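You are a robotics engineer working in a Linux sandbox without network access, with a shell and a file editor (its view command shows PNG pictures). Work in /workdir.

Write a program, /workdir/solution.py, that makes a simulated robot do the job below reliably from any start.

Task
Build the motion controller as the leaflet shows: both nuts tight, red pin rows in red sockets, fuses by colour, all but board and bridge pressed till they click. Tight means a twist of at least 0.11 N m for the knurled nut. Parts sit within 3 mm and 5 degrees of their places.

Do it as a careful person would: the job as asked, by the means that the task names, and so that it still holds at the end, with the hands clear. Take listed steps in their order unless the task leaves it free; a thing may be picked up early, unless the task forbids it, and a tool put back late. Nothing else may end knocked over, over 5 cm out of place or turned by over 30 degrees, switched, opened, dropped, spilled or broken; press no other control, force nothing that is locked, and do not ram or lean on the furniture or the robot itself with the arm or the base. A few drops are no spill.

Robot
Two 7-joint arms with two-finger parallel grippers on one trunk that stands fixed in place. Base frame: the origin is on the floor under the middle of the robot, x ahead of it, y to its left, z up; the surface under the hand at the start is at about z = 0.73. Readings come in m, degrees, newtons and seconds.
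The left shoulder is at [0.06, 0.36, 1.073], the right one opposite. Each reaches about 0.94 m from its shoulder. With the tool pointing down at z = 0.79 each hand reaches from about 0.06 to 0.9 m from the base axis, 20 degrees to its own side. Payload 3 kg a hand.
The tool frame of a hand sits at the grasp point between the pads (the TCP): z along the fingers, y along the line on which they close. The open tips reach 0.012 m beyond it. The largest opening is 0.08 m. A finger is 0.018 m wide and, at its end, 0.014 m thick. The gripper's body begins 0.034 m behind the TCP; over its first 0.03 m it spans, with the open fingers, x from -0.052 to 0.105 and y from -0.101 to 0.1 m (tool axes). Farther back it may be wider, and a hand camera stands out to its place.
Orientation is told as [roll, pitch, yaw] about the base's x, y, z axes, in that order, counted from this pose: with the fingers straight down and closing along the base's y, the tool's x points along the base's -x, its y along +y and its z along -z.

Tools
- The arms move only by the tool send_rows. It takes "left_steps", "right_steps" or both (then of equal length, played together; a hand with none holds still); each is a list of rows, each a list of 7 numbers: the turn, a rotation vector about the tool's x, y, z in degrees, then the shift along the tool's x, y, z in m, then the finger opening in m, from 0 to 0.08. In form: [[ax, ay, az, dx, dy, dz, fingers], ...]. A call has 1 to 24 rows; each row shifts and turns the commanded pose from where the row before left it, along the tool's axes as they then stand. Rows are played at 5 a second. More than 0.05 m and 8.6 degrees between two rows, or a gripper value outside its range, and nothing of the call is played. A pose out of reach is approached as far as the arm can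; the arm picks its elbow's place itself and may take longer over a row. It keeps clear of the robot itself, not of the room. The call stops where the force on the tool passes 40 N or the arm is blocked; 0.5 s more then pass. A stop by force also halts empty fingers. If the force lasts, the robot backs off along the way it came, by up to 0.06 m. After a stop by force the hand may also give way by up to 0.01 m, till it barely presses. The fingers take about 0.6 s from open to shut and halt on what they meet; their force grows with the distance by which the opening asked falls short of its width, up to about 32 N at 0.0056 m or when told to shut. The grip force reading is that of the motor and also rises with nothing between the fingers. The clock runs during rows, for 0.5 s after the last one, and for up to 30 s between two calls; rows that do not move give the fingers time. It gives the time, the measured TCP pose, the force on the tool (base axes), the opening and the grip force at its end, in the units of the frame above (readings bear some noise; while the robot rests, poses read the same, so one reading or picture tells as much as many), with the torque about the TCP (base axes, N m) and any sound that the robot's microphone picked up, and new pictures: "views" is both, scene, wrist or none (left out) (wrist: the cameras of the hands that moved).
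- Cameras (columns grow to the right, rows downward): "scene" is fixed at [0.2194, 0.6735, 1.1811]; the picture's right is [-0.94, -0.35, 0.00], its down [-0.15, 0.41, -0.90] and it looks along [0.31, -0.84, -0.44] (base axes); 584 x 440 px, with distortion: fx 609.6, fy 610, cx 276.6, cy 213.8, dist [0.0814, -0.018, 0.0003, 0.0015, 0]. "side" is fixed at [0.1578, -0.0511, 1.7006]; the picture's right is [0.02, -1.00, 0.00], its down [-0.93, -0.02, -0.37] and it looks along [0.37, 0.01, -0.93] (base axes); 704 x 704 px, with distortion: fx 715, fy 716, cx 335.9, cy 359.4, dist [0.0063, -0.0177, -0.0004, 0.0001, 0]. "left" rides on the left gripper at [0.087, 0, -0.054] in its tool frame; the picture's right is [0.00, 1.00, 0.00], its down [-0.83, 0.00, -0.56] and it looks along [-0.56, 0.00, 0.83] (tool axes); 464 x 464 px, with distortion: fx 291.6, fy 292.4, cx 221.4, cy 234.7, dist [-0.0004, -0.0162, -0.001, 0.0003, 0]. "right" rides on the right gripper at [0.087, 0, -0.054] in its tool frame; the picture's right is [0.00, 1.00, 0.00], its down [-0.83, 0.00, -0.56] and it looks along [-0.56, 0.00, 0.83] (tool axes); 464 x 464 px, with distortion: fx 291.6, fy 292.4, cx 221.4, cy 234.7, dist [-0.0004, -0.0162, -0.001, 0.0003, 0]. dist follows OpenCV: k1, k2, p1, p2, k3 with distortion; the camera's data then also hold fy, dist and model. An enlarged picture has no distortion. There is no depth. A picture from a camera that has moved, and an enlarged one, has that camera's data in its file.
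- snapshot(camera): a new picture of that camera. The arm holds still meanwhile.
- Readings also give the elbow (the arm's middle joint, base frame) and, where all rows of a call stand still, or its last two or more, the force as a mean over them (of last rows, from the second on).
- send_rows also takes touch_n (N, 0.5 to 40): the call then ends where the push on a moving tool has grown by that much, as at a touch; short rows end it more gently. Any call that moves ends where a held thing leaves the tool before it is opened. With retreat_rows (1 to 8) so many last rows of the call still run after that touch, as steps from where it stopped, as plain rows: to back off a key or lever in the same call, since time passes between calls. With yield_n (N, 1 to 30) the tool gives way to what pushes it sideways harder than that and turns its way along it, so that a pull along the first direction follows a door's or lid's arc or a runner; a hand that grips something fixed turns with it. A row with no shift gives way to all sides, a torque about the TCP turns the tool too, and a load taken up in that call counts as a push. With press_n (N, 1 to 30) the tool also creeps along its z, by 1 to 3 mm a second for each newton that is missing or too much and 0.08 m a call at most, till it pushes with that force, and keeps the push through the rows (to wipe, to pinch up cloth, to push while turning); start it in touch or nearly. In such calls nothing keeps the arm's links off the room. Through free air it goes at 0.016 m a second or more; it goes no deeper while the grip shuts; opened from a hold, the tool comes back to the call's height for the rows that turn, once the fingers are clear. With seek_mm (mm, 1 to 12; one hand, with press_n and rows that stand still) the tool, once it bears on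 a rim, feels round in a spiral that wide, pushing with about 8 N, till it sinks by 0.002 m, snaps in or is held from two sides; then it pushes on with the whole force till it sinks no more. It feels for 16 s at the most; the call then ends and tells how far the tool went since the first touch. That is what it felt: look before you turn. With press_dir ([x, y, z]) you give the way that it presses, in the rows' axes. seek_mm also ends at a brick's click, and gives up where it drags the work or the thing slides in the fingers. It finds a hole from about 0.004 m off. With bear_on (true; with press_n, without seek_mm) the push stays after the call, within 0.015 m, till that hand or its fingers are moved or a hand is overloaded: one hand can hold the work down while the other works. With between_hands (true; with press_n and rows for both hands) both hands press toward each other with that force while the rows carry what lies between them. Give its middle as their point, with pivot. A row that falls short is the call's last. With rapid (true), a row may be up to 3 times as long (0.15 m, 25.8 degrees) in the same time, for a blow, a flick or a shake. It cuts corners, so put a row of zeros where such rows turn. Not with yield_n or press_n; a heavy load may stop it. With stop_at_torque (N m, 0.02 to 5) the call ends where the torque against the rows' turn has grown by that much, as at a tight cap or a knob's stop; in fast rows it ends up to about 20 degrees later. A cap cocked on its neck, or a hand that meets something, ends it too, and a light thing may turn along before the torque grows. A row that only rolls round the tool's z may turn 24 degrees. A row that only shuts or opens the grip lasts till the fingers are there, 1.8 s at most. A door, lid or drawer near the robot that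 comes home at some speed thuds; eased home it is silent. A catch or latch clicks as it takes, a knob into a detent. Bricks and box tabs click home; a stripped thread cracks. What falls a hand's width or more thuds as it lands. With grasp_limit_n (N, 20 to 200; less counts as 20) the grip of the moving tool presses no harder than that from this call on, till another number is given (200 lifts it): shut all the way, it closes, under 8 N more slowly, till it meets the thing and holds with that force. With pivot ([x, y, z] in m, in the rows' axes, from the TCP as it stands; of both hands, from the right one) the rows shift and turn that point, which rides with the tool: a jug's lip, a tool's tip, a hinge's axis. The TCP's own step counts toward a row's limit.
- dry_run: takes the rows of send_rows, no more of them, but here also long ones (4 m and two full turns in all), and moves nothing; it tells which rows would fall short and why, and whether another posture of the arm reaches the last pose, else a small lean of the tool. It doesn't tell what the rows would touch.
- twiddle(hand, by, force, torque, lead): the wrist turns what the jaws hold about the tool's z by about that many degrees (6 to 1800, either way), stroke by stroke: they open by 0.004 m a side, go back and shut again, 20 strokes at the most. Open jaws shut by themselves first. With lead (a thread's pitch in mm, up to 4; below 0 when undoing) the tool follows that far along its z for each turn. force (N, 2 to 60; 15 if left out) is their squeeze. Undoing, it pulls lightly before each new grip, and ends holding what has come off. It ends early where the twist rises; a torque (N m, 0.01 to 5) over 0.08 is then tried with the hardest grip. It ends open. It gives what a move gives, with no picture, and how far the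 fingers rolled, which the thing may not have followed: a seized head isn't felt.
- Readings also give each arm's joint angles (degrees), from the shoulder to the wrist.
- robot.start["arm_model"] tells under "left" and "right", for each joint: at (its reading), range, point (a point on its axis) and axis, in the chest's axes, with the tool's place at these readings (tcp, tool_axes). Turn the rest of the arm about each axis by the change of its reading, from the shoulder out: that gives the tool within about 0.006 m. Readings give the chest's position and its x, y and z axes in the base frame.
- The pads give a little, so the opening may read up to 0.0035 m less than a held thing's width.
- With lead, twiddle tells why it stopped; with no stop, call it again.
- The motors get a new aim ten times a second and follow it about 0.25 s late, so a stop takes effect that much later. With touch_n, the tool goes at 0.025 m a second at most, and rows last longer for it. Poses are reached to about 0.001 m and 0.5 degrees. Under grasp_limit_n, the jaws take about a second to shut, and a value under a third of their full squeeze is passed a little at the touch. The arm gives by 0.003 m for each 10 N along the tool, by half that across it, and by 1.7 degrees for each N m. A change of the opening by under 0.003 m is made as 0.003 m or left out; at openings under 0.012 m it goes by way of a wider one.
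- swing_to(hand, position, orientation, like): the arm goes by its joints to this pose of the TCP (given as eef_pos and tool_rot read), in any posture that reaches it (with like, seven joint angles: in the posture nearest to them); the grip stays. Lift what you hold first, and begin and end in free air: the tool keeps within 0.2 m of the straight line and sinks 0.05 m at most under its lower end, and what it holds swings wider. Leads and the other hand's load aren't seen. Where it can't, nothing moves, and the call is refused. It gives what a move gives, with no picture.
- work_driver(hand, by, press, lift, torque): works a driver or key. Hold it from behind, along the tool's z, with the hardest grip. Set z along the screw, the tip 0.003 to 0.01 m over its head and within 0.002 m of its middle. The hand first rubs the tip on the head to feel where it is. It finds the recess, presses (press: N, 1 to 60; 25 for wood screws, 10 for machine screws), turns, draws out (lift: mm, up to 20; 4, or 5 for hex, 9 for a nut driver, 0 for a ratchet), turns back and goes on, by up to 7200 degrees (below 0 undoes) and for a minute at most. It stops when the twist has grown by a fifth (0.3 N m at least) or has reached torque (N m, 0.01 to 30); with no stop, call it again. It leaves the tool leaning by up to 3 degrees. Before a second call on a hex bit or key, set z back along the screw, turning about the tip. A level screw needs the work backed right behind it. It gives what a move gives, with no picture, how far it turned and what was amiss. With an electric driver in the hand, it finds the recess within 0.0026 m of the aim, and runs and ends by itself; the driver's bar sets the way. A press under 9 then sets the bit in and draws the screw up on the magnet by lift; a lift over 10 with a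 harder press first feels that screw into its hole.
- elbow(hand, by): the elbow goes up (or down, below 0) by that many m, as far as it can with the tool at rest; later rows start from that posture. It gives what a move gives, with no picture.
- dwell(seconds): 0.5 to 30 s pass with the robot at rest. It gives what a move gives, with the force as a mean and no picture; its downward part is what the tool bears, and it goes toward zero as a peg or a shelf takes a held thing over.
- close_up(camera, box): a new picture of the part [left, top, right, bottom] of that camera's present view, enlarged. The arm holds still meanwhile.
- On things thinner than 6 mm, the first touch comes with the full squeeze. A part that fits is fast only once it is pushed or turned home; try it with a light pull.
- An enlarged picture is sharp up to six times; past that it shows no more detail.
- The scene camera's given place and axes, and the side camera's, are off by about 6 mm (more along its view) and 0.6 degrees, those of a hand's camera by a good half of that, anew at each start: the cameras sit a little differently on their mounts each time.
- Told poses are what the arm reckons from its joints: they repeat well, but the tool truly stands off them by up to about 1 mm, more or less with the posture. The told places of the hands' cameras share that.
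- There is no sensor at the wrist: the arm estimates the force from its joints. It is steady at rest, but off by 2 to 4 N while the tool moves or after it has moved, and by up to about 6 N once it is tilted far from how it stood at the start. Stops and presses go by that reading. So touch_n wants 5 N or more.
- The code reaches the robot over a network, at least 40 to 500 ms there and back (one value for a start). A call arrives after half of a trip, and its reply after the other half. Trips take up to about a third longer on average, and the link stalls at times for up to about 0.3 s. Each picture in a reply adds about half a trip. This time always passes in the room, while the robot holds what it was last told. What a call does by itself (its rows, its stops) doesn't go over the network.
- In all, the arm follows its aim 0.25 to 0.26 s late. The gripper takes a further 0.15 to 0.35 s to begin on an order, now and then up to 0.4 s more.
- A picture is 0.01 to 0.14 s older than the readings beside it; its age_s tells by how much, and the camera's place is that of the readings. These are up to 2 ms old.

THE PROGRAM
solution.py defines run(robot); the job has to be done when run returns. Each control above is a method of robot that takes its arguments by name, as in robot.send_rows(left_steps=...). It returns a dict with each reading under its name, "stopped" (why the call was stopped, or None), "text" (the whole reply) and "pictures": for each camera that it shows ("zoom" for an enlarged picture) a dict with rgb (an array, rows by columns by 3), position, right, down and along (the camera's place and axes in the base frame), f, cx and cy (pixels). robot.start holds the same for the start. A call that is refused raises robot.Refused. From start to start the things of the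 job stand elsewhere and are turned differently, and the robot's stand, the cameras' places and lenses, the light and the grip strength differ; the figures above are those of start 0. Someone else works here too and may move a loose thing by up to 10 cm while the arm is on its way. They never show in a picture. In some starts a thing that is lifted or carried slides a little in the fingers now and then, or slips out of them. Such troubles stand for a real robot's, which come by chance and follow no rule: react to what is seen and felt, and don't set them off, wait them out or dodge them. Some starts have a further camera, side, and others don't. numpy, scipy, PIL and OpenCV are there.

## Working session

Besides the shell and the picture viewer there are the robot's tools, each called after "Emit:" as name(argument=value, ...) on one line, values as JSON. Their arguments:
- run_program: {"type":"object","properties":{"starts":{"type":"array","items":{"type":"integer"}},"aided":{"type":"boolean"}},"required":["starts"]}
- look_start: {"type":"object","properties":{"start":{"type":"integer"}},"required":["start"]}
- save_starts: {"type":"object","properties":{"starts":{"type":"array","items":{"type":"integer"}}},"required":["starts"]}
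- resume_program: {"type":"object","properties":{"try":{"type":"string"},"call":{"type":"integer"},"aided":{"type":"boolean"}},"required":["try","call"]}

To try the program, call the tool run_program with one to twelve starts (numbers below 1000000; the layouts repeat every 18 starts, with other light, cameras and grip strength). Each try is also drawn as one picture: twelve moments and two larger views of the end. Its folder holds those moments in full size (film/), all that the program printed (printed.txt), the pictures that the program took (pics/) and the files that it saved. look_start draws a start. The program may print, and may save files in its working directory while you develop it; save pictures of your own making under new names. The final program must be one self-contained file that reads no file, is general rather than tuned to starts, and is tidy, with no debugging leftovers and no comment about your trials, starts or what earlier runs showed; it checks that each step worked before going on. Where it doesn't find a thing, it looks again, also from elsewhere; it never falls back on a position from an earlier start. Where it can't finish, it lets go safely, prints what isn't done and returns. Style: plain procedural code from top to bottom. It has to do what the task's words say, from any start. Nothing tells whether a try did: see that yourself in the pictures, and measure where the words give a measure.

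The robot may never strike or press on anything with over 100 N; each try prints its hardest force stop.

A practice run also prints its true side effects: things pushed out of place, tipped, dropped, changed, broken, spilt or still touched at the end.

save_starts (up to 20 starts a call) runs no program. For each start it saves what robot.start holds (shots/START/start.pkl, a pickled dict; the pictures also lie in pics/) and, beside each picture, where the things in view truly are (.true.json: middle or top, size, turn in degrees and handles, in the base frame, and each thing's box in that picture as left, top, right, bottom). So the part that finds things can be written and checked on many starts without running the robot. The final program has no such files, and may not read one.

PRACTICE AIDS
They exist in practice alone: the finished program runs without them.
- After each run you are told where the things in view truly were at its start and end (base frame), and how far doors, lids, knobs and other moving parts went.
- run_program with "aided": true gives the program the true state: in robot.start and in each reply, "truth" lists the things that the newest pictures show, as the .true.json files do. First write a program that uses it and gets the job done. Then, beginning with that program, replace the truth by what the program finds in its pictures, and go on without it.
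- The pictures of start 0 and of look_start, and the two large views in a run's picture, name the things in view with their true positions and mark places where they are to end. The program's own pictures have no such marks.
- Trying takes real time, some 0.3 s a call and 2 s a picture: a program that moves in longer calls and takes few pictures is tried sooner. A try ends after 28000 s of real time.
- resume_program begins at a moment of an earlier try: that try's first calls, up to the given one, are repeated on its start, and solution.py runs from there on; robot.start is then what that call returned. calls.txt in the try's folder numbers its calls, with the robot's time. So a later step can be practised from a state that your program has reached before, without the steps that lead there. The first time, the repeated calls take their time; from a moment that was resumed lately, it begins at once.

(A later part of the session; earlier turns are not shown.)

```bash
cd /workdir && cat src/g_survey.py src/h_plan.py
```

```text
# ---------------------------------------------------------------------------------------------
# Finding the things on the table
# ---------------------------------------------------------------------------------------------

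def resting(kind, point, lying):
    """The pose of a part that is turned like this and rests on the table with its middle over the point."""
    middle = centre_of(kind, lying)
    return shift(point[0] - middle[0], point[1] - middle[1], state["table"] - lowest_point(kind, lying)) @ lying


def rest_poses(kind, point, lying):
    repeat = SYMMETRY.get(kind, 360) if abs(lying[2, 2]) > 0.99 else 360
    return [resting(kind, point, turn("z", yaw) @ lying) for yaw in range(0, repeat, 6 if kind in LARGE else 15)]


def centre_of(kind, place):
    return moved(place, middle_of(MODELS[kind]))


def lowest_point(kind, place):
    return moved(place, MODELS[kind]["corners"])[:, 2].min()


def size_of(kind):
    return np.linalg.norm(MODELS[kind]["high"].max(0) - MODELS[kind]["low"].min(0))


def cover(pictures, points, margin):
    """Takes what the points enclose, with a margin, out of the search in these pictures."""
    for picture in pictures:
        depth = moved(inverse(picture["pose"]), points)[:, 2]
        if depth.min() > 0.01:
            hull = cv2.convexHull(np.int32(np.clip(project(picture, points), -9999, 9999)))
            cv2.fillConvexPoly(picture["open"], hull, 0)
            cv2.polylines(picture["open"], [hull], True, 0, 1 + int(2 * margin * picture["f"] / depth.mean()))


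def values_at(picture, plane, points):
    """The plane's values where the picture shows the points, and 0 elsewhere."""
    u, v = np.moveaxis(np.rint(project(picture, points)).astype(int), -1, 0)
    shown = (np.minimum(u, v) >= 0) & (np.maximum(u, v) < len(plane))
    return plane[v * shown, u * shown] * shown


def shown_share(picture, kind, place):
    return values_at(picture, picture["open"], outline(kind, place)).mean()


def table_shows(pictures, colour, xs, ys):
    """Where on a grid in the table's plane any of the pictures has this colour."""
    points = np.stack(np.meshgrid(xs, ys, [state["table"]], indexing="ij"), -1)[:, :, 0]
    return np.max([values_at(picture, picture["shares"][COLOURS.index(colour)] * picture["open"], points)
                   for picture in pictures], 0) > 127


def find_wall(pictures):
    """The wall beside the table's right edge, as a lump."""
    xs, ys = np.arange(0.42, 0.8, 0.02), np.arange(-0.9, -0.3, 0.002)
    edge = ys[ndimage.minimum_filter1d(table_shows(pictures, "wood", xs, ys), 9, origin=-4).argmax(1)]
    first, second = np.triu_indices(len(xs), 5)
    slope = np.median((edge[first] - edge[second]) / (xs[first] - xs[second]))
    foot = shift(0, np.median(edge - slope * xs)) @ turn("z", np.degrees(np.arctan(slope)))
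    return placed(foot, lump((-500, -300, 0), (1500, -6, 2000)))


def find_leaflets(pictures):
    """What stands at the back of the table, as a row of lumps that lean like the leaflets."""
    xs, ys = np.arange(0.56, 1.1, 0.002), np.arange(-0.7, 0.7, 0.01)
    wood = table_shows(pictures, "wood", xs, ys).T
    begins = (table_shows(pictures, "grey", xs, ys).T & ~ndimage.maximum_filter1d(wood, 3, origin=-1)
              & (ndimage.uniform_filter1d(np.float32(wood), 41, origin=-20) < 0.3))
    feet = ndimage.median_filter(np.where(begins.any(1), xs[begins.argmax(1)], xs[-1]), 9)
    feet = ndimage.grey_opening(feet, 11)
    return np.vstack([placed(shift(x, y, state["table"]) @ turn("y", 25.9), lump((0, -10, 0), (120, 10, 310), 3))
                      for x, y in zip(feet, ys)])


def patches(kind, pictures):
    """The middles of the patches that have the colour and about the size of this kind of thing."""
    found, size = [], size_of(kind)
    height = np.ptp(moved(LYING.get(kind, np.eye(4)), MODELS[kind]["corners"])[:, 2])
    for picture in pictures:
        whole = np.array([(0, 0), (picture["size"],) * 2])
        mask = np.uint8(evidence(picture, COLOURS.index(KINDS[kind][1]), *whole) > 0.1)
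        mask = cv2.morphologyEx(mask, cv2.MORPH_CLOSE, np.ones((5, 5), np.uint8))
        _, _, boxes, middles = cv2.connectedComponentsWithStats(mask)
        for box, middle in zip(boxes[1:], middles[1:]):
            point = on_level(picture, middle, state["table"] + 0.65 * height)
            scale = moved(inverse(picture["pose"]), point)[2] / picture["f"]
            share = np.sqrt(box[4]) * scale / size
            if share > 0.1 and box[2:4].max() * scale < 2.5 * size:
                found.append((-abs(share - 0.5), point))
    found = [point for _, point in sorted(found, key=lambda patch: -patch[0])]
    return [point for index, point in enumerate(found)
            if all(np.linalg.norm(point - earlier) > size / 4 for earlier in found[:index])]


def judge(kind, place, pictures, rim):
    """How well all the pictures that look there bear out a part at this pose."""
    size = size_of(kind)
    scores = [(shown_share(picture, kind, place), picture) for picture in pictures]
    scores = [(shown ** 2 * picture["f"], best_matches(picture, MODELS[kind], [place], 0.004 + size / 30, rim=rim))
              for shown, picture in scores if shown > (0.2 if size > 0.1 else 0.7)]
    scores = np.array([(weight, matches[0][1]) for weight, matches in scores] + [(30, 0)])
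    return np.average(scores[:, 1], weights=scores[:, 0])


def search(kind, pictures, ways):
    """Where the pictures show things of this kind that lie in one of these ways: (score, pose), best first."""
    found, size, model = [], size_of(kind), MODELS[kind]
    vivid = KINDS[kind][1] not in ("grey", "black", "steel")
    rim = 0 if vivid else min(size / 9, 0.006)
    for point in patches(kind, pictures)[:8 if size > 0.2 else 30]:
        poses = [place for lying in ways for place in rest_poses(kind, point, lying)]
        picture = max(pictures, key=lambda view: shown_share(view, kind, poses[0]) ** 3 * view["f"]
                      - 100 * np.linalg.norm(view["pose"][:3, 3] - point))
        for _, _, place in best_matches(picture, model, poses, size / 2, detail=90 if size > 0.1 else 36, rim=rim)[:1]:
            place, edges = fit_pose([picture], model, place, (size * 50, size * 50, 0.3, 0.3, 0.3, 5))
            colours = judge(kind, place, pictures, rim)
            found.append((np.sqrt(max(colours, 0) * max(edges - 0.25, 0.3 * vivid)), place))
    found.sort(key=lambda match: -match[0])
    centres = np.array([centre_of(kind, place) for _, place in found])
    return [match for index, match in enumerate(found)
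            if (np.linalg.norm((centres[:index] - centres[index])[:, :2], axis=1) > 0.015).all()]


def overview(hand):
    """The camera's whole picture and two enlarged ones, with the robot itself left out of the search."""
    size = arms[hand]["lens"]["size"]
    part = int(0.58 * size)
    boxes = (0, 0, size, size), (0, 0, part, part), (size - part, 0, size, part)
    pictures = [take_picture(hand, box) for box in boxes]
    pictures[0]["open"][int(0.96 * size):] = 0
    fingers = placed(arms[hand]["at"], finger_lumps(float(reading(hand, "finger_gap"))))
    for lumps in np.split(fingers, 2) + list(present_arm(OTHER[hand])[:, None]):
        cover(pictures, corners_of(lumps), 0.002)
    return pictures


def tour(offset):
    """Pictures of the whole table; the offset gives other points of view."""
    pictures = []
    for hand, columns in (("right", (-0.36, -0.10)), ("left", (0.18,))):
        park(OTHER[hand])
        rows = [(0.39, 20), (0.55, 0)]
        for y in columns:
            for x, pitch in rows:
                swing(hand, viewpoint((x + offset[0], y + offset[1], 1.13), 0, pitch))
                if arms[hand]["mount"] is MOUNT:
                    calibrate(hand)
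                pictures += overview(hand)
            rows.reverse()
    return pictures


def cover_room(pictures):
    """Leaves the floor, the wall and the leaflets out of the search."""
    for picture in pictures:
        points = on_level(picture, np.indices(picture["open"].shape).T, state["table"])
        wall = state["wall"][0]
        beyond = ((points - wall[:3]) @ wall[3:12].reshape(3, 3))[..., 1] < wall[13] + 0.006
        picture["open"][beyond | (points[..., 0] < 0.2)] = 0
    for one in state["leaflets"]:
        cover(pictures, corners_of(one[None]), 0.003)


def cover_things(pictures, *skipped):
    for thing in things:
        if all(thing is not one for one in skipped):
            cover(pictures, moved(thing["pose"], MODELS[thing["kind"]]["corners"]), 0.003)


def all_of(kind):
    return [thing for thing in things if thing["kind"] == kind]


def take_stock(pictures, kinds):
    """Adds the things of these kinds that are not yet known."""
    for kind in kinds:
        missing = KINDS[kind][0] - len(all_of(kind))
        for score, place in search(kind, pictures, [LYING.get(kind, np.eye(4))])[:missing] if missing else ():
            if score > 0.22:
                things.append(dict(kind=kind, pose=place, seated=False, lost=False))
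                cover(pictures, moved(place, MODELS[kind]["corners"]), 0.003)


def survey():
    """Finds the wall, the leaflets and all the parts; looks again from elsewhere while any are missing."""
    for hand in HANDS:
        if arms[hand]["at"][2, 3] < 1.03:
            slide(hand, raised(arms[hand]["at"], 1.04 - arms[hand]["at"][2, 3]))
    for offset in ((0, 0), (0.03, 0.07), (-0.02, -0.05)):
        pictures = tour(offset)
        state.update(wall=find_wall(pictures), leaflets=np.zeros((0, 16)))
        cover_room(pictures)
        cover_things(pictures)
        take_stock(pictures, ("board", "power supply"))
        state["leaflets"] = find_leaflets(pictures)
        state["room"] = np.vstack([TABLE, state["wall"], state["leaflets"]])
        cover_room(pictures)
        take_stock(pictures, KINDS)
        missing = [kind for kind, (count, _) in KINDS.items() if len(all_of(kind)) < count]
        if not missing:
            state["front"] = corners_of(obstacles()[len(state["room"]):])[:, 0].min()
            return
    raise Trouble("not found: " + ", ".join(missing))


# ---------------------------------------------------------------------------------------------
# Grips, and plans that take a part from where it lies to its seat
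# ---------------------------------------------------------------------------------------------

# Grips from above in which a part can be seated: closing axis, width, middle, height of the fingertips.
TOP_GRIPS = {"board": [("y", 15.9, 2.5, -3, 12.5), ("x", 18.9, 2.5, -3, 12.5)], "nut": [("y", 17.8, 0, 0, 6.5)],
             "driver": [("y", 14.85, 0, 0, 8)], "block": [("y", 13, 0, 0, 7)], "post": [("y", 14.4, 0, 0, 30)],
             "radio": [("x", 23.4, 0, 0, 1.5), ("y", 12.9, 0, 0, 5.6)], "fan": [("y", 40, 0, 0, 8)],
             "bridge": [("y", 48.2, 0, 0, 1.2), ("x", 47.1, 0, 0, 7.8)],
             **dict.fromkeys(FUSES, [("y", 5.5, 0, 0, 7.5)])}
# Boxes by whose opposite faces a part can be held in other ways: corners and closing axes.
HOLDS = {"driver": [((-7.85, -10.2, 0), (7.85, 10.2, 5.1), "xy"), ((-4.8, -7.4, 6.5), (4.8, 7.4, 17.5), "xy"),
                    ((-6.4, -1, -6), (6.4, 1, 17.5), "z")],
         "block": [((-8.5, -6.5, 0), (8.5, 6.5, 15), "xy"), ((-6.8, -3.3, -8), (6.8, 3.3, 15), "z")],
         "radio": [((-11.7, -7.65, 0), (11.7, 7.65, 5.1), "xy")],
         "post": [((-2, -7.2, 0), (2, 7.2, 49), "y")], "fan": [((-20, -20, 0), (20, 20, 20), "xyz")],
         "nut": [((-2, -8.9, 4), (2, 8.9, 14), "y"), ((-2, -6.4, 0), (2, 6.4, 4), "y"),
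                 ((-4.5, -4.5, 0), (4.5, 4.5, 14), "z")], "board": [], "bridge": [],
         **dict.fromkeys(FUSES, [((-9.2, -2.3, 0), (9.2, 2.3, 11), "xy"), ((-7, -0.8, -6.5), (7, 0.8, 13), "z")])}
ACROSS = {"x": turn("z", 90) @ FINGERS_DOWN, "y": FINGERS_DOWN, "z": turn("x", 90) @ FINGERS_DOWN}
HALF_TURN = turn("z", 180)
PICK_PLAY, SEAT_PLAY, NARROWEST = 8 * MM, 4 * MM, 12.5 * MM
MARGIN = 1.5 * MM
BACK, NEAR, LIFT, RAKE = 0.05, 0.02, 0.04, 0.06
# A nut is turned in strokes of so many steps, of so many degrees, to either side.
ROLLS, ROLL = 2, 24
MEETING_POINTS = np.array([(-0.02, 0, 0.9), (0.02, 0.1, 0.9), (0.08, 0.1, 0.9), (0.06, 0.02, 0.9), (0.02, -0.08, 0.94)])


def opened(grip, play):
    return max(grip["width"] + play, NARROWEST)


def top_grips(kind):
    """The grips in which a part can be seated. A grip's pose is that of the tool in the part's frame."""
    grips = []
    for rank, (axis, width, x, y, tip) in enumerate(TOP_GRIPS[kind]):
        for lean in (0,) if kind == "nut" else (0, 15, -15, 30, -30):
            height = tip + 6 * np.cos(np.radians(lean)) + 7.5 * abs(np.sin(np.radians(lean)))
            place = pose(np.array([x, y, height]) * MM) @ ACROSS[axis] @ turn("y", lean) @ shift(z=-6 * MM)
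            grips += [dict(pose=place @ side, width=width * MM, cost=0.3 * rank + abs(lean) / 10)
                      for side in (np.eye(4), HALF_TURN)[:1 if kind in SYMMETRY else 2]]
    return grips


def alike(kind, grip):
    """The grips that can't be told from this one once the part is in the hand."""
    return [dict(grip, pose=twin @ grip["pose"]) for twin in twins(kind)]


def upright_grips(kind, place, _):
    return [dict(grip, alike=True) for grip in top_grips(kind)] if place[2, 2] > 0.9 else []


def closing_fingers(width, narrowest):
    """The room that the fingers need to come round something of this width and to close on it."""
    return np.vstack([finger_lumps(max(width + PICK_PLAY, NARROWEST)), finger_lumps(narrowest)[::3]])


def side_grips(kind, place, around, top=np.inf):
    """Any grips for a part at this pose, with the fingertips on it no higher than top."""
    grips = []
    model = MODELS[kind]
    own = BULK[kind] if kind in ("nut", "post") else np.vstack(
        [lump(low / MM, high / MM) for low, high in zip(model["low"], model["high"])])
    near = around[clearance(around[:, None], placed(place, BULK[kind]), 0.06) < 0.06]
    offsets = np.array([(x, 0, z) for x in np.arange(-22, 22.1, 1) for z in np.arange(-22, 22.1, 1)]) * MM
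    for (low, high, axes), twin in itertools.product(HOLDS[kind], twins(kind)[:1 + (len(twins(kind)) - 1) // 2]):
        low, high = np.array(low) * MM, np.array(high) * MM
        for axis, lean in itertools.product(axes, range(0, 360, 15)):
            frame = twin @ pose((low + high) / 2) @ ACROSS[axis] @ turn("y", lean)
            across, along = (place @ frame)[2, 1:3]
            if along > -0.55 or abs(across) > 0.45:
                continue
            sizes = np.where(np.arange(3) == "xyz".index(axis), 0, high - low)
            width = (high - low).sum() - sizes.sum()
            grid = np.stack(np.meshgrid(*[np.linspace(-0.45, 0.45, 8 if size else 1) * size for size in sizes]), -1)
            face = moved(inverse(frame) @ twin, grid.reshape(-1, 3) + (low + high) / 2) - offsets[:, None]
            touched = within(face[..., 0], -8 * MM, 8 * MM, MM) * within(face[..., 2], -6 * MM, 11 * MM, MM)
< truncated lines 288-381 >
...d[1:], MM) <= 0)
                doubts += sum(side == hand and is_near(tool, tried, 0.01, 20) for side, tried in state["tried"])
                ways.append(dict(hand=hand, grip=one, start=start, out=out, angles=found[1],
                                 cost=found[0] + one["cost"] + 3 * doubts))
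                break
    return min(ways, key=lambda way: way["cost"], default=None)


def can_turn(hand, seat, tool, opening, around):
    """Whether the fingers stand in front of the nut and behind it, where there is room, and can roll both ways."""
    tool = raised(tool, 0.01)
    return (abs(tool[:3, 1] @ seat[:3, 1]) > 0.99
            and access(hand, tool, opening, around, [tool @ turn("z", ROLLS * ROLL * way) for way in (-1, 1)]))


def way_to_seat(hand, kind, seat, grip, around):
    """The cheapest way to seat a part that is held in this grip, with the turn that it is to have there."""
    ways, room = [], np.vstack([around, PARKED_ARM[OTHER[hand]]])
    for twin in twins(kind):
        tool = seat @ twin @ grip["pose"]
        start = raised(tool, max(headroom(tool, tool_lumps(grip["width"], kind, inverse(grip["pose"])), around), LIFT))
        found = access(hand, tool, opened(grip, SEAT_PLAY), room, [start])
        if found and (kind != "nut" or can_turn(hand, seat, tool, opened(grip, SEAT_PLAY), room)):
            ways.append(dict(hand=hand, grip=grip, start=start, angles=found[1], cost=found[0], twin=twin))
    return min(ways, key=lambda way: way["cost"], default=None)


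def ways_to_seat(thing, seat):
    kind, ways = thing["kind"], []
    for around in (surroundings(thing), obstacles(thing)):
        ways = ways or list(filter(None, [way_to_seat(hand, kind, seat, grip, around)
                                          for hand in HANDS for grip in top_grips(kind)]))
    return sorted(ways, key=lambda way: way["cost"] + way["grip"]["cost"])


def direct_plan(kind, place, endings, around):
    """One hand picks the part and seats it."""
    plans = []
    for ending in endings if place[2, 2] > 0.7 else ():
        if plans and ending["cost"] + ending["grip"]["cost"] > min(plan["cost"] for plan in plans):
            break
        pick = way_to_pick(ending["hand"], kind, place, dict(ending["grip"], alike=True), around)
        if pick:
            plans.append(dict(pick=pick, ending=ending, cost=pick["cost"] + ending["cost"]))
    return min(plans, key=lambda plan: plan["cost"], default=None)


def hands_clear(given, taken):
    """The least gap between two hands that hold a part in these grips, or come to them and leave them."""
    gaps = []
    for one, two in ((given, taken), (taken, given)):
        way = np.array([one["pose"] @ shift(z=-back) for back in (0, 0.01, 0.025, BACK)])
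        moving, still = placed(way, hand_lumps(opened(one, PICK_PLAY))), placed(two["pose"], hand_lumps(two["width"]))
        gaps += [clearance(moving[:, :6], still[:6], 0.02).min() + 2 * MM, clearance(moving[:, 6:], still, 0.02).min()]
    return min(gaps)


def middle_x():
    """How far ahead the hands like to work: within easy reach, but well over the table."""
    return max(0.44, state["front"] + 0.1)


def hazard(point, around):
    """How bad it would be for a part to fall from this point: on other things, or near the table's edge."""
    aside = clearance(placed(pose((*point[:2], 0)), lump((0, 0, 740), (0, 0, 850))), around[1:], 0.06)
    return 1 - max(aside, 0) / 0.06 + max(state["front"] + 0.18 - point[0], 0) / 0.04


def find_meeting(giver, given, taken, around):
    """A pose of the part in the air at which both hands can hold it, with their postures."""
    taker = OTHER[giver]
    ways = given["pose"][:3, 2], taken["pose"][:3, 2]
    up = unit(-ways[0] - ways[1]) if ways[0] @ ways[1] > -0.9999 else given["pose"][:3, 0]
    towards = unit(ways[1] - ways[0]) * (1 if giver == "left" else -1)
    upright = pose(rotation=np.array([np.cross(towards, up), towards, up]))
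    meetings = []
    for yaw, roll, pitch in sorted(itertools.product((0, 30, -30, 60, -60), (0, 20, -20), (0, -25, 25)),
                                   key=lambda turns: np.abs(turns).sum()):
        for point in MEETING_POINTS + (middle_x(), 0, 0):
            place = pose(point) @ turn("z", yaw) @ turn("x", roll) @ turn("y", pitch) @ upright
            tools = place @ given["pose"], place @ taken["pose"]
            first = access(giver, tools[0], WIDEST / 2, around, [tools[0], tools[0] @ shift(z=-BACK)])
            if not first:
                continue
            both = np.vstack([around, arm_lumps(giver, first[1], np.zeros((0, 16)))])
            second = access(taker, tools[1], WIDEST / 2, both, [tools[1] @ shift(z=-BACK)])
            if second:
                meetings.append(dict(place=place, angles={giver: first[1], taker: second[1]},
                                     cost=first[0] + second[0] + hazard(point, around)))
        if len(meetings) >= 16:
            break
    return min(meetings, key=lambda meeting: meeting["cost"], default=None)


def passing_plan(kind, place, endings, around):
    """One hand picks the part and passes it to the other, which seats it."""
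    grips = side_grips(kind, place, around, (TOP_GRIPS[kind][0][4] - 1.4) * MM)
    picks = [way_to_pick(hand, kind, place, grip, around) for grip in grips
             for hand in {OTHER[ending["hand"]] for ending in endings}]
    pairs = [(pick["cost"] + ending["cost"] + ending["grip"]["cost"], pick, ending, taken)
             for pick in filter(None, picks) for ending in endings if ending["hand"] != pick["hand"]
             for taken in alike(kind, ending["grip"])]
    plans = []
    for cost, pick, ending, taken in sorted(pairs, key=lambda pair: pair[0]):
        if plans and (len(plans) > 3 or cost + 2 > min(plan["cost"] for plan in plans)):
            break
        gap = hands_clear(pick["grip"], taken)
        meeting = gap > 3 * MM and find_meeting(pick["hand"], pick["grip"], taken, around)
        if meeting:
            plans.append(dict(pick=pick, ending=ending, taken=taken, meeting=meeting, cost=cost + meeting["cost"]))
    return min(plans, key=lambda plan: plan["cost"], default=None)


def best_plan(kind, place, endings, around):
    """The way to the seat with one hand, else with two; a nut and the radio are too short for two hands."""
    plan = direct_plan(kind, place, endings, around)
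    if plan is None and place[2, 2] < 0.9 and kind not in ("nut", "radio"):
        return passing_plan(kind, place, endings, around)
    return plan


def ways_to_lift(kind, place, around):
    """The ways in which either hand can take the part at all, the best first."""
    picks = []
    for family in (upright_grips, side_grips, rough_grips)[:1 if kind in LARGE else 3]:
        if all(pick["cost"] > 6 for pick in picks):
            picks += filter(None, [way_to_pick(hand, kind, place, grip, around)
                                   for grip in family(kind, place, around) for hand in HANDS])
    return sorted(picks, key=lambda pick: pick["cost"])


def free_spots(thing):
    """Points on the table, among the other things, where there is room for this one; the best first."""
    points = np.array([(x, y, state["table"] + 0.02) for x in np.arange(state["front"] + 0.03, 0.72, 0.02)
                       for y in np.arange(-0.3, 0.24, 0.02)])
    probes = np.tile(lump((0, 0, -15), (0, 0, 40)), (len(points), 1, 1))
    probes[:, 0, :3] += points
    room = clearance(probes, obstacles(thing)[1:], 0.2) - min(size_of(thing["kind"]) / 2, 0.045)
    cost = np.linalg.norm(points[:, :2] - (middle_x(), 0), axis=1)
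    cost += 4 * np.maximum(0.035 + size_of(thing["kind"]) - room, 0)
    spots = []
    for point in points[room > 0.012][np.argsort(cost[room > 0.012])]:
        if all(np.linalg.norm(point - spot) > 0.035 for spot in spots):
            spots.append(point)
    return spots


def release_pose(kind, lying, grip):
    """How a held part is let go to rest like this, with the tool not too flat; and how far it then sinks.

    That counts as endless where the part might as well tip over the other way.
    """
    tilt = Rotation.align_vectors([(0, 0, -1)], [(lying @ grip["pose"])[:3, 2]])[0].as_rotvec()
    excess = max(np.linalg.norm(tilt) - np.radians(50), 0)
    rolled = [resting(kind, (0, 0), from_vector(np.r_[0, 0, 0, unit(tilt) * excess * step / 6]) @ lying)
              for step in range(8)]
    heights = [moved(place, MASS_CENTRES[kind])[2] for place in rolled]
    hand = placed(rolled[6] @ grip["pose"], tool_lumps(opened(grip, PICK_PLAY)))
    lowest = hand[:, 2] - (np.abs(hand[:, 9:12]) * hand[:, 12:15]).sum(1) - hand[:, 15]
    rise = max(state["table"] + 0.3 * MM - lowest.min(), 0)
    fall = heights[6] + rise - heights[0] + excess * 0.01
    return raised(rolled[6], rise), fall if np.diff(heights).min() > -0.02 * MM else np.inf


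def ways_to_lay(thing, picks, lying, most=0.016):
    """Plans in which the part is taken in one of these ways and laid like this at a free spot, the best first."""
    kind, around = thing["kind"], surroundings(thing)
    drops = []
    for pick in picks:
        release, fall = release_pose(kind, lying, pick["grip"])
        if fall < most:
            drops.append((pick["cost"] + fall / (2 * MM), pick, release))
    drops.sort(key=lambda drop: drop[0])
    plans = []
    for point in free_spots(thing)[:15] if drops else ():
        for yaw in range(0, 360, 45):
            there = shift(*point[:2]) @ turn("z", yaw)
            spot = there @ resting(kind, (0, 0), lying)
            lumps = placed(spot, BULK[kind])
            if clearance(lumps, around[1:]) < 8 * MM or corners_of(lumps)[:, 0].min() < state["front"]:
                continue
            ways = []
            for cost, pick, release in drops[:4]:
                drop = way_to_pick(pick["hand"], kind, there @ release, dict(pick["grip"], alike=False), around)
                if drop:
                    ways += [dict(pick=pick, drop=drop, release=there @ release, spot=spot, cost=cost + drop["cost"])]
            plans += sorted(ways, key=lambda way: way["cost"])[:1]
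        if len(plans) >= 12:
            break
    return sorted(plans, key=lambda plan: plan["cost"])


def ways_to_rest(kind, place):
    """The turns in which the part can rest, those nearest to this pose first."""
    ways = []
    for lying in sorted((way @ twin for way in WAYS_TO_LIE[kind] for twin in twins(kind)),
                        key=lambda way: -way[2, :3] @ place[2, :3]):
        if all(lying[2, :3] @ way[2, :3] < 0.85 for way in ways):
            ways.append(lying)
    return ways


def moving_plan(thing, picks, endings, later):
    """One hand puts the part down at a spot from which there is a plan for it among the later obstacles.

    Where there is none, it lays the part down as nearly upright as it can, so that one more move stands it up.
    """
    kind, halfway = thing["kind"], []
    for lying in ways_to_rest(kind, thing["pose"]):
        plans, good = ways_to_lay(thing, picks, lying), []
        halfway += plans[:8]
        for plan in plans:
            onward = best_plan(kind, plan["spot"], endings, later)
            if onward:
                good.append(dict(plan, cost=plan["cost"] + onward["cost"]))
            if len(good) >= 3:
                break
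        if good:
            return min(good, key=lambda plan: plan["cost"])
    halfway.sort(key=lambda plan: plan["cost"] - 30 * plan["spot"][2, 2])
    for plan in halfway[:12]:
        if ways_to_lay(thing, ways_to_lift(kind, plan["spot"], surroundings(thing)), np.eye(4)):
            return plan
    return halfway[0] if halfway else None


def seat_of(step):
    return all_of("power supply")[0]["pose"] @ STEPS[step][1]


def last_step(kind):
    return max(step for step, (one, _) in enumerate(STEPS) if one == kind)


def loose_parts():
    return [thing for thing in things if thing["kind"] in TOP_GRIPS and not thing["seated"]]


def foreseen(thing, *skipped):
    """The obstacles as they will be when the last part of this kind has its turn."""
    step = last_step(thing["kind"])
    gone = [other for other in things if other["kind"] in TOP_GRIPS and last_step(other["kind"]) < step]
    seated = [padded(placed(seat_of(earlier), BULK[STEPS[earlier][0]]), 1.5 * MM) for earlier in range(step)]
    return np.vstack([surroundings(thing, *gone, *skipped), *seated])


def neighbours(thing):
    """The loose parts that may keep the hands from this one, the likeliest first."""
    lumps = placed(thing["pose"], BULK[thing["kind"]])
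    gaps = [(clearance(lumps, placed(other["pose"], BULK[other["kind"]]), 0.12), other)
            for other in loose_parts() if other is not thing]
    return [other for gap, other in sorted(gaps, key=lambda pair: pair[0] - 0.07 * (pair[1]["kind"] == "post"))
            if gap < 0.12][:4]


def way_to_push(thing, heading, around):
    """How the shut fingers can come down behind a part and draw it over the table, in this direction."""
    own, way = placed(thing["pose"], BULK[thing["kind"]]), heading[:3, 0]
    centre = centre_of(thing["kind"], thing["pose"])
    choices = itertools.product((0.8 * MM, 3.2 * MM), (0, 180, 90, 270), (0, 15, 30, 45), HANDS)
    for height, spin, lean, hand in sorted(choices, key=lambda one: one[0] / MM + one[1] % 180 / 45 + one[2] / 15):
        tool = pose(centre) @ heading @ turn("y", lean) @ hand_pose((0, 0, 0), spin)
        tool = raised(tool, state["table"] + height - corners_of(placed(tool, finger_lumps(0)))[:, 2].min())
        behind = np.array([pose(-way * gap * MM) @ tool for gap in range(60)])
        tool = behind[np.argmax(clearance(placed(behind, finger_lumps(0)), own) > 2.5 * MM)]
        rise = max(headroom(tool, tool_lumps(0), np.vstack([around, own])), LIFT)
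        start, end = tool @ shift(z=rise / tool[2, 2]), pose(way * RAKE) @ tool
        found = access(hand, tool, 0, np.vstack([around, PARKED_ARM[OTHER[hand]]]), [start, end, raised(end, rise)])
        if found and clearance(placed(np.array([tool, start]), tool_lumps(0)), own).min() > 0:
            return dict(hand=hand, start=start, angles=found[1], tool=tool, way=way)
    return None


def raking_plan(thing):
    """A way to draw a part that the fingers can't grip where it lies to a place where they can."""
    kind, around = thing["kind"], surroundings(thing)
    headings = [turn("z", angle) for angle in range(0, 360, 15)]
    paths = [[pose(heading[:3, 0] * RAKE * share) @ raised(thing["pose"], 3 * MM) for share in (0.25, 0.5, 0.75, 1)]
             for heading in headings]
    room = clearance(placed(np.array(paths), BULK[kind]), around[1:], 0.1)
    for index in np.argsort(-room.sum(1)) if kind not in LARGE else ():
        plan = room[index].min() > 2 * MM and way_to_push(thing, headings[index], around)
        if plan and ways_to_lift(kind, raised(paths[index][-1], -3 * MM), around):
            return plan
    return None
```

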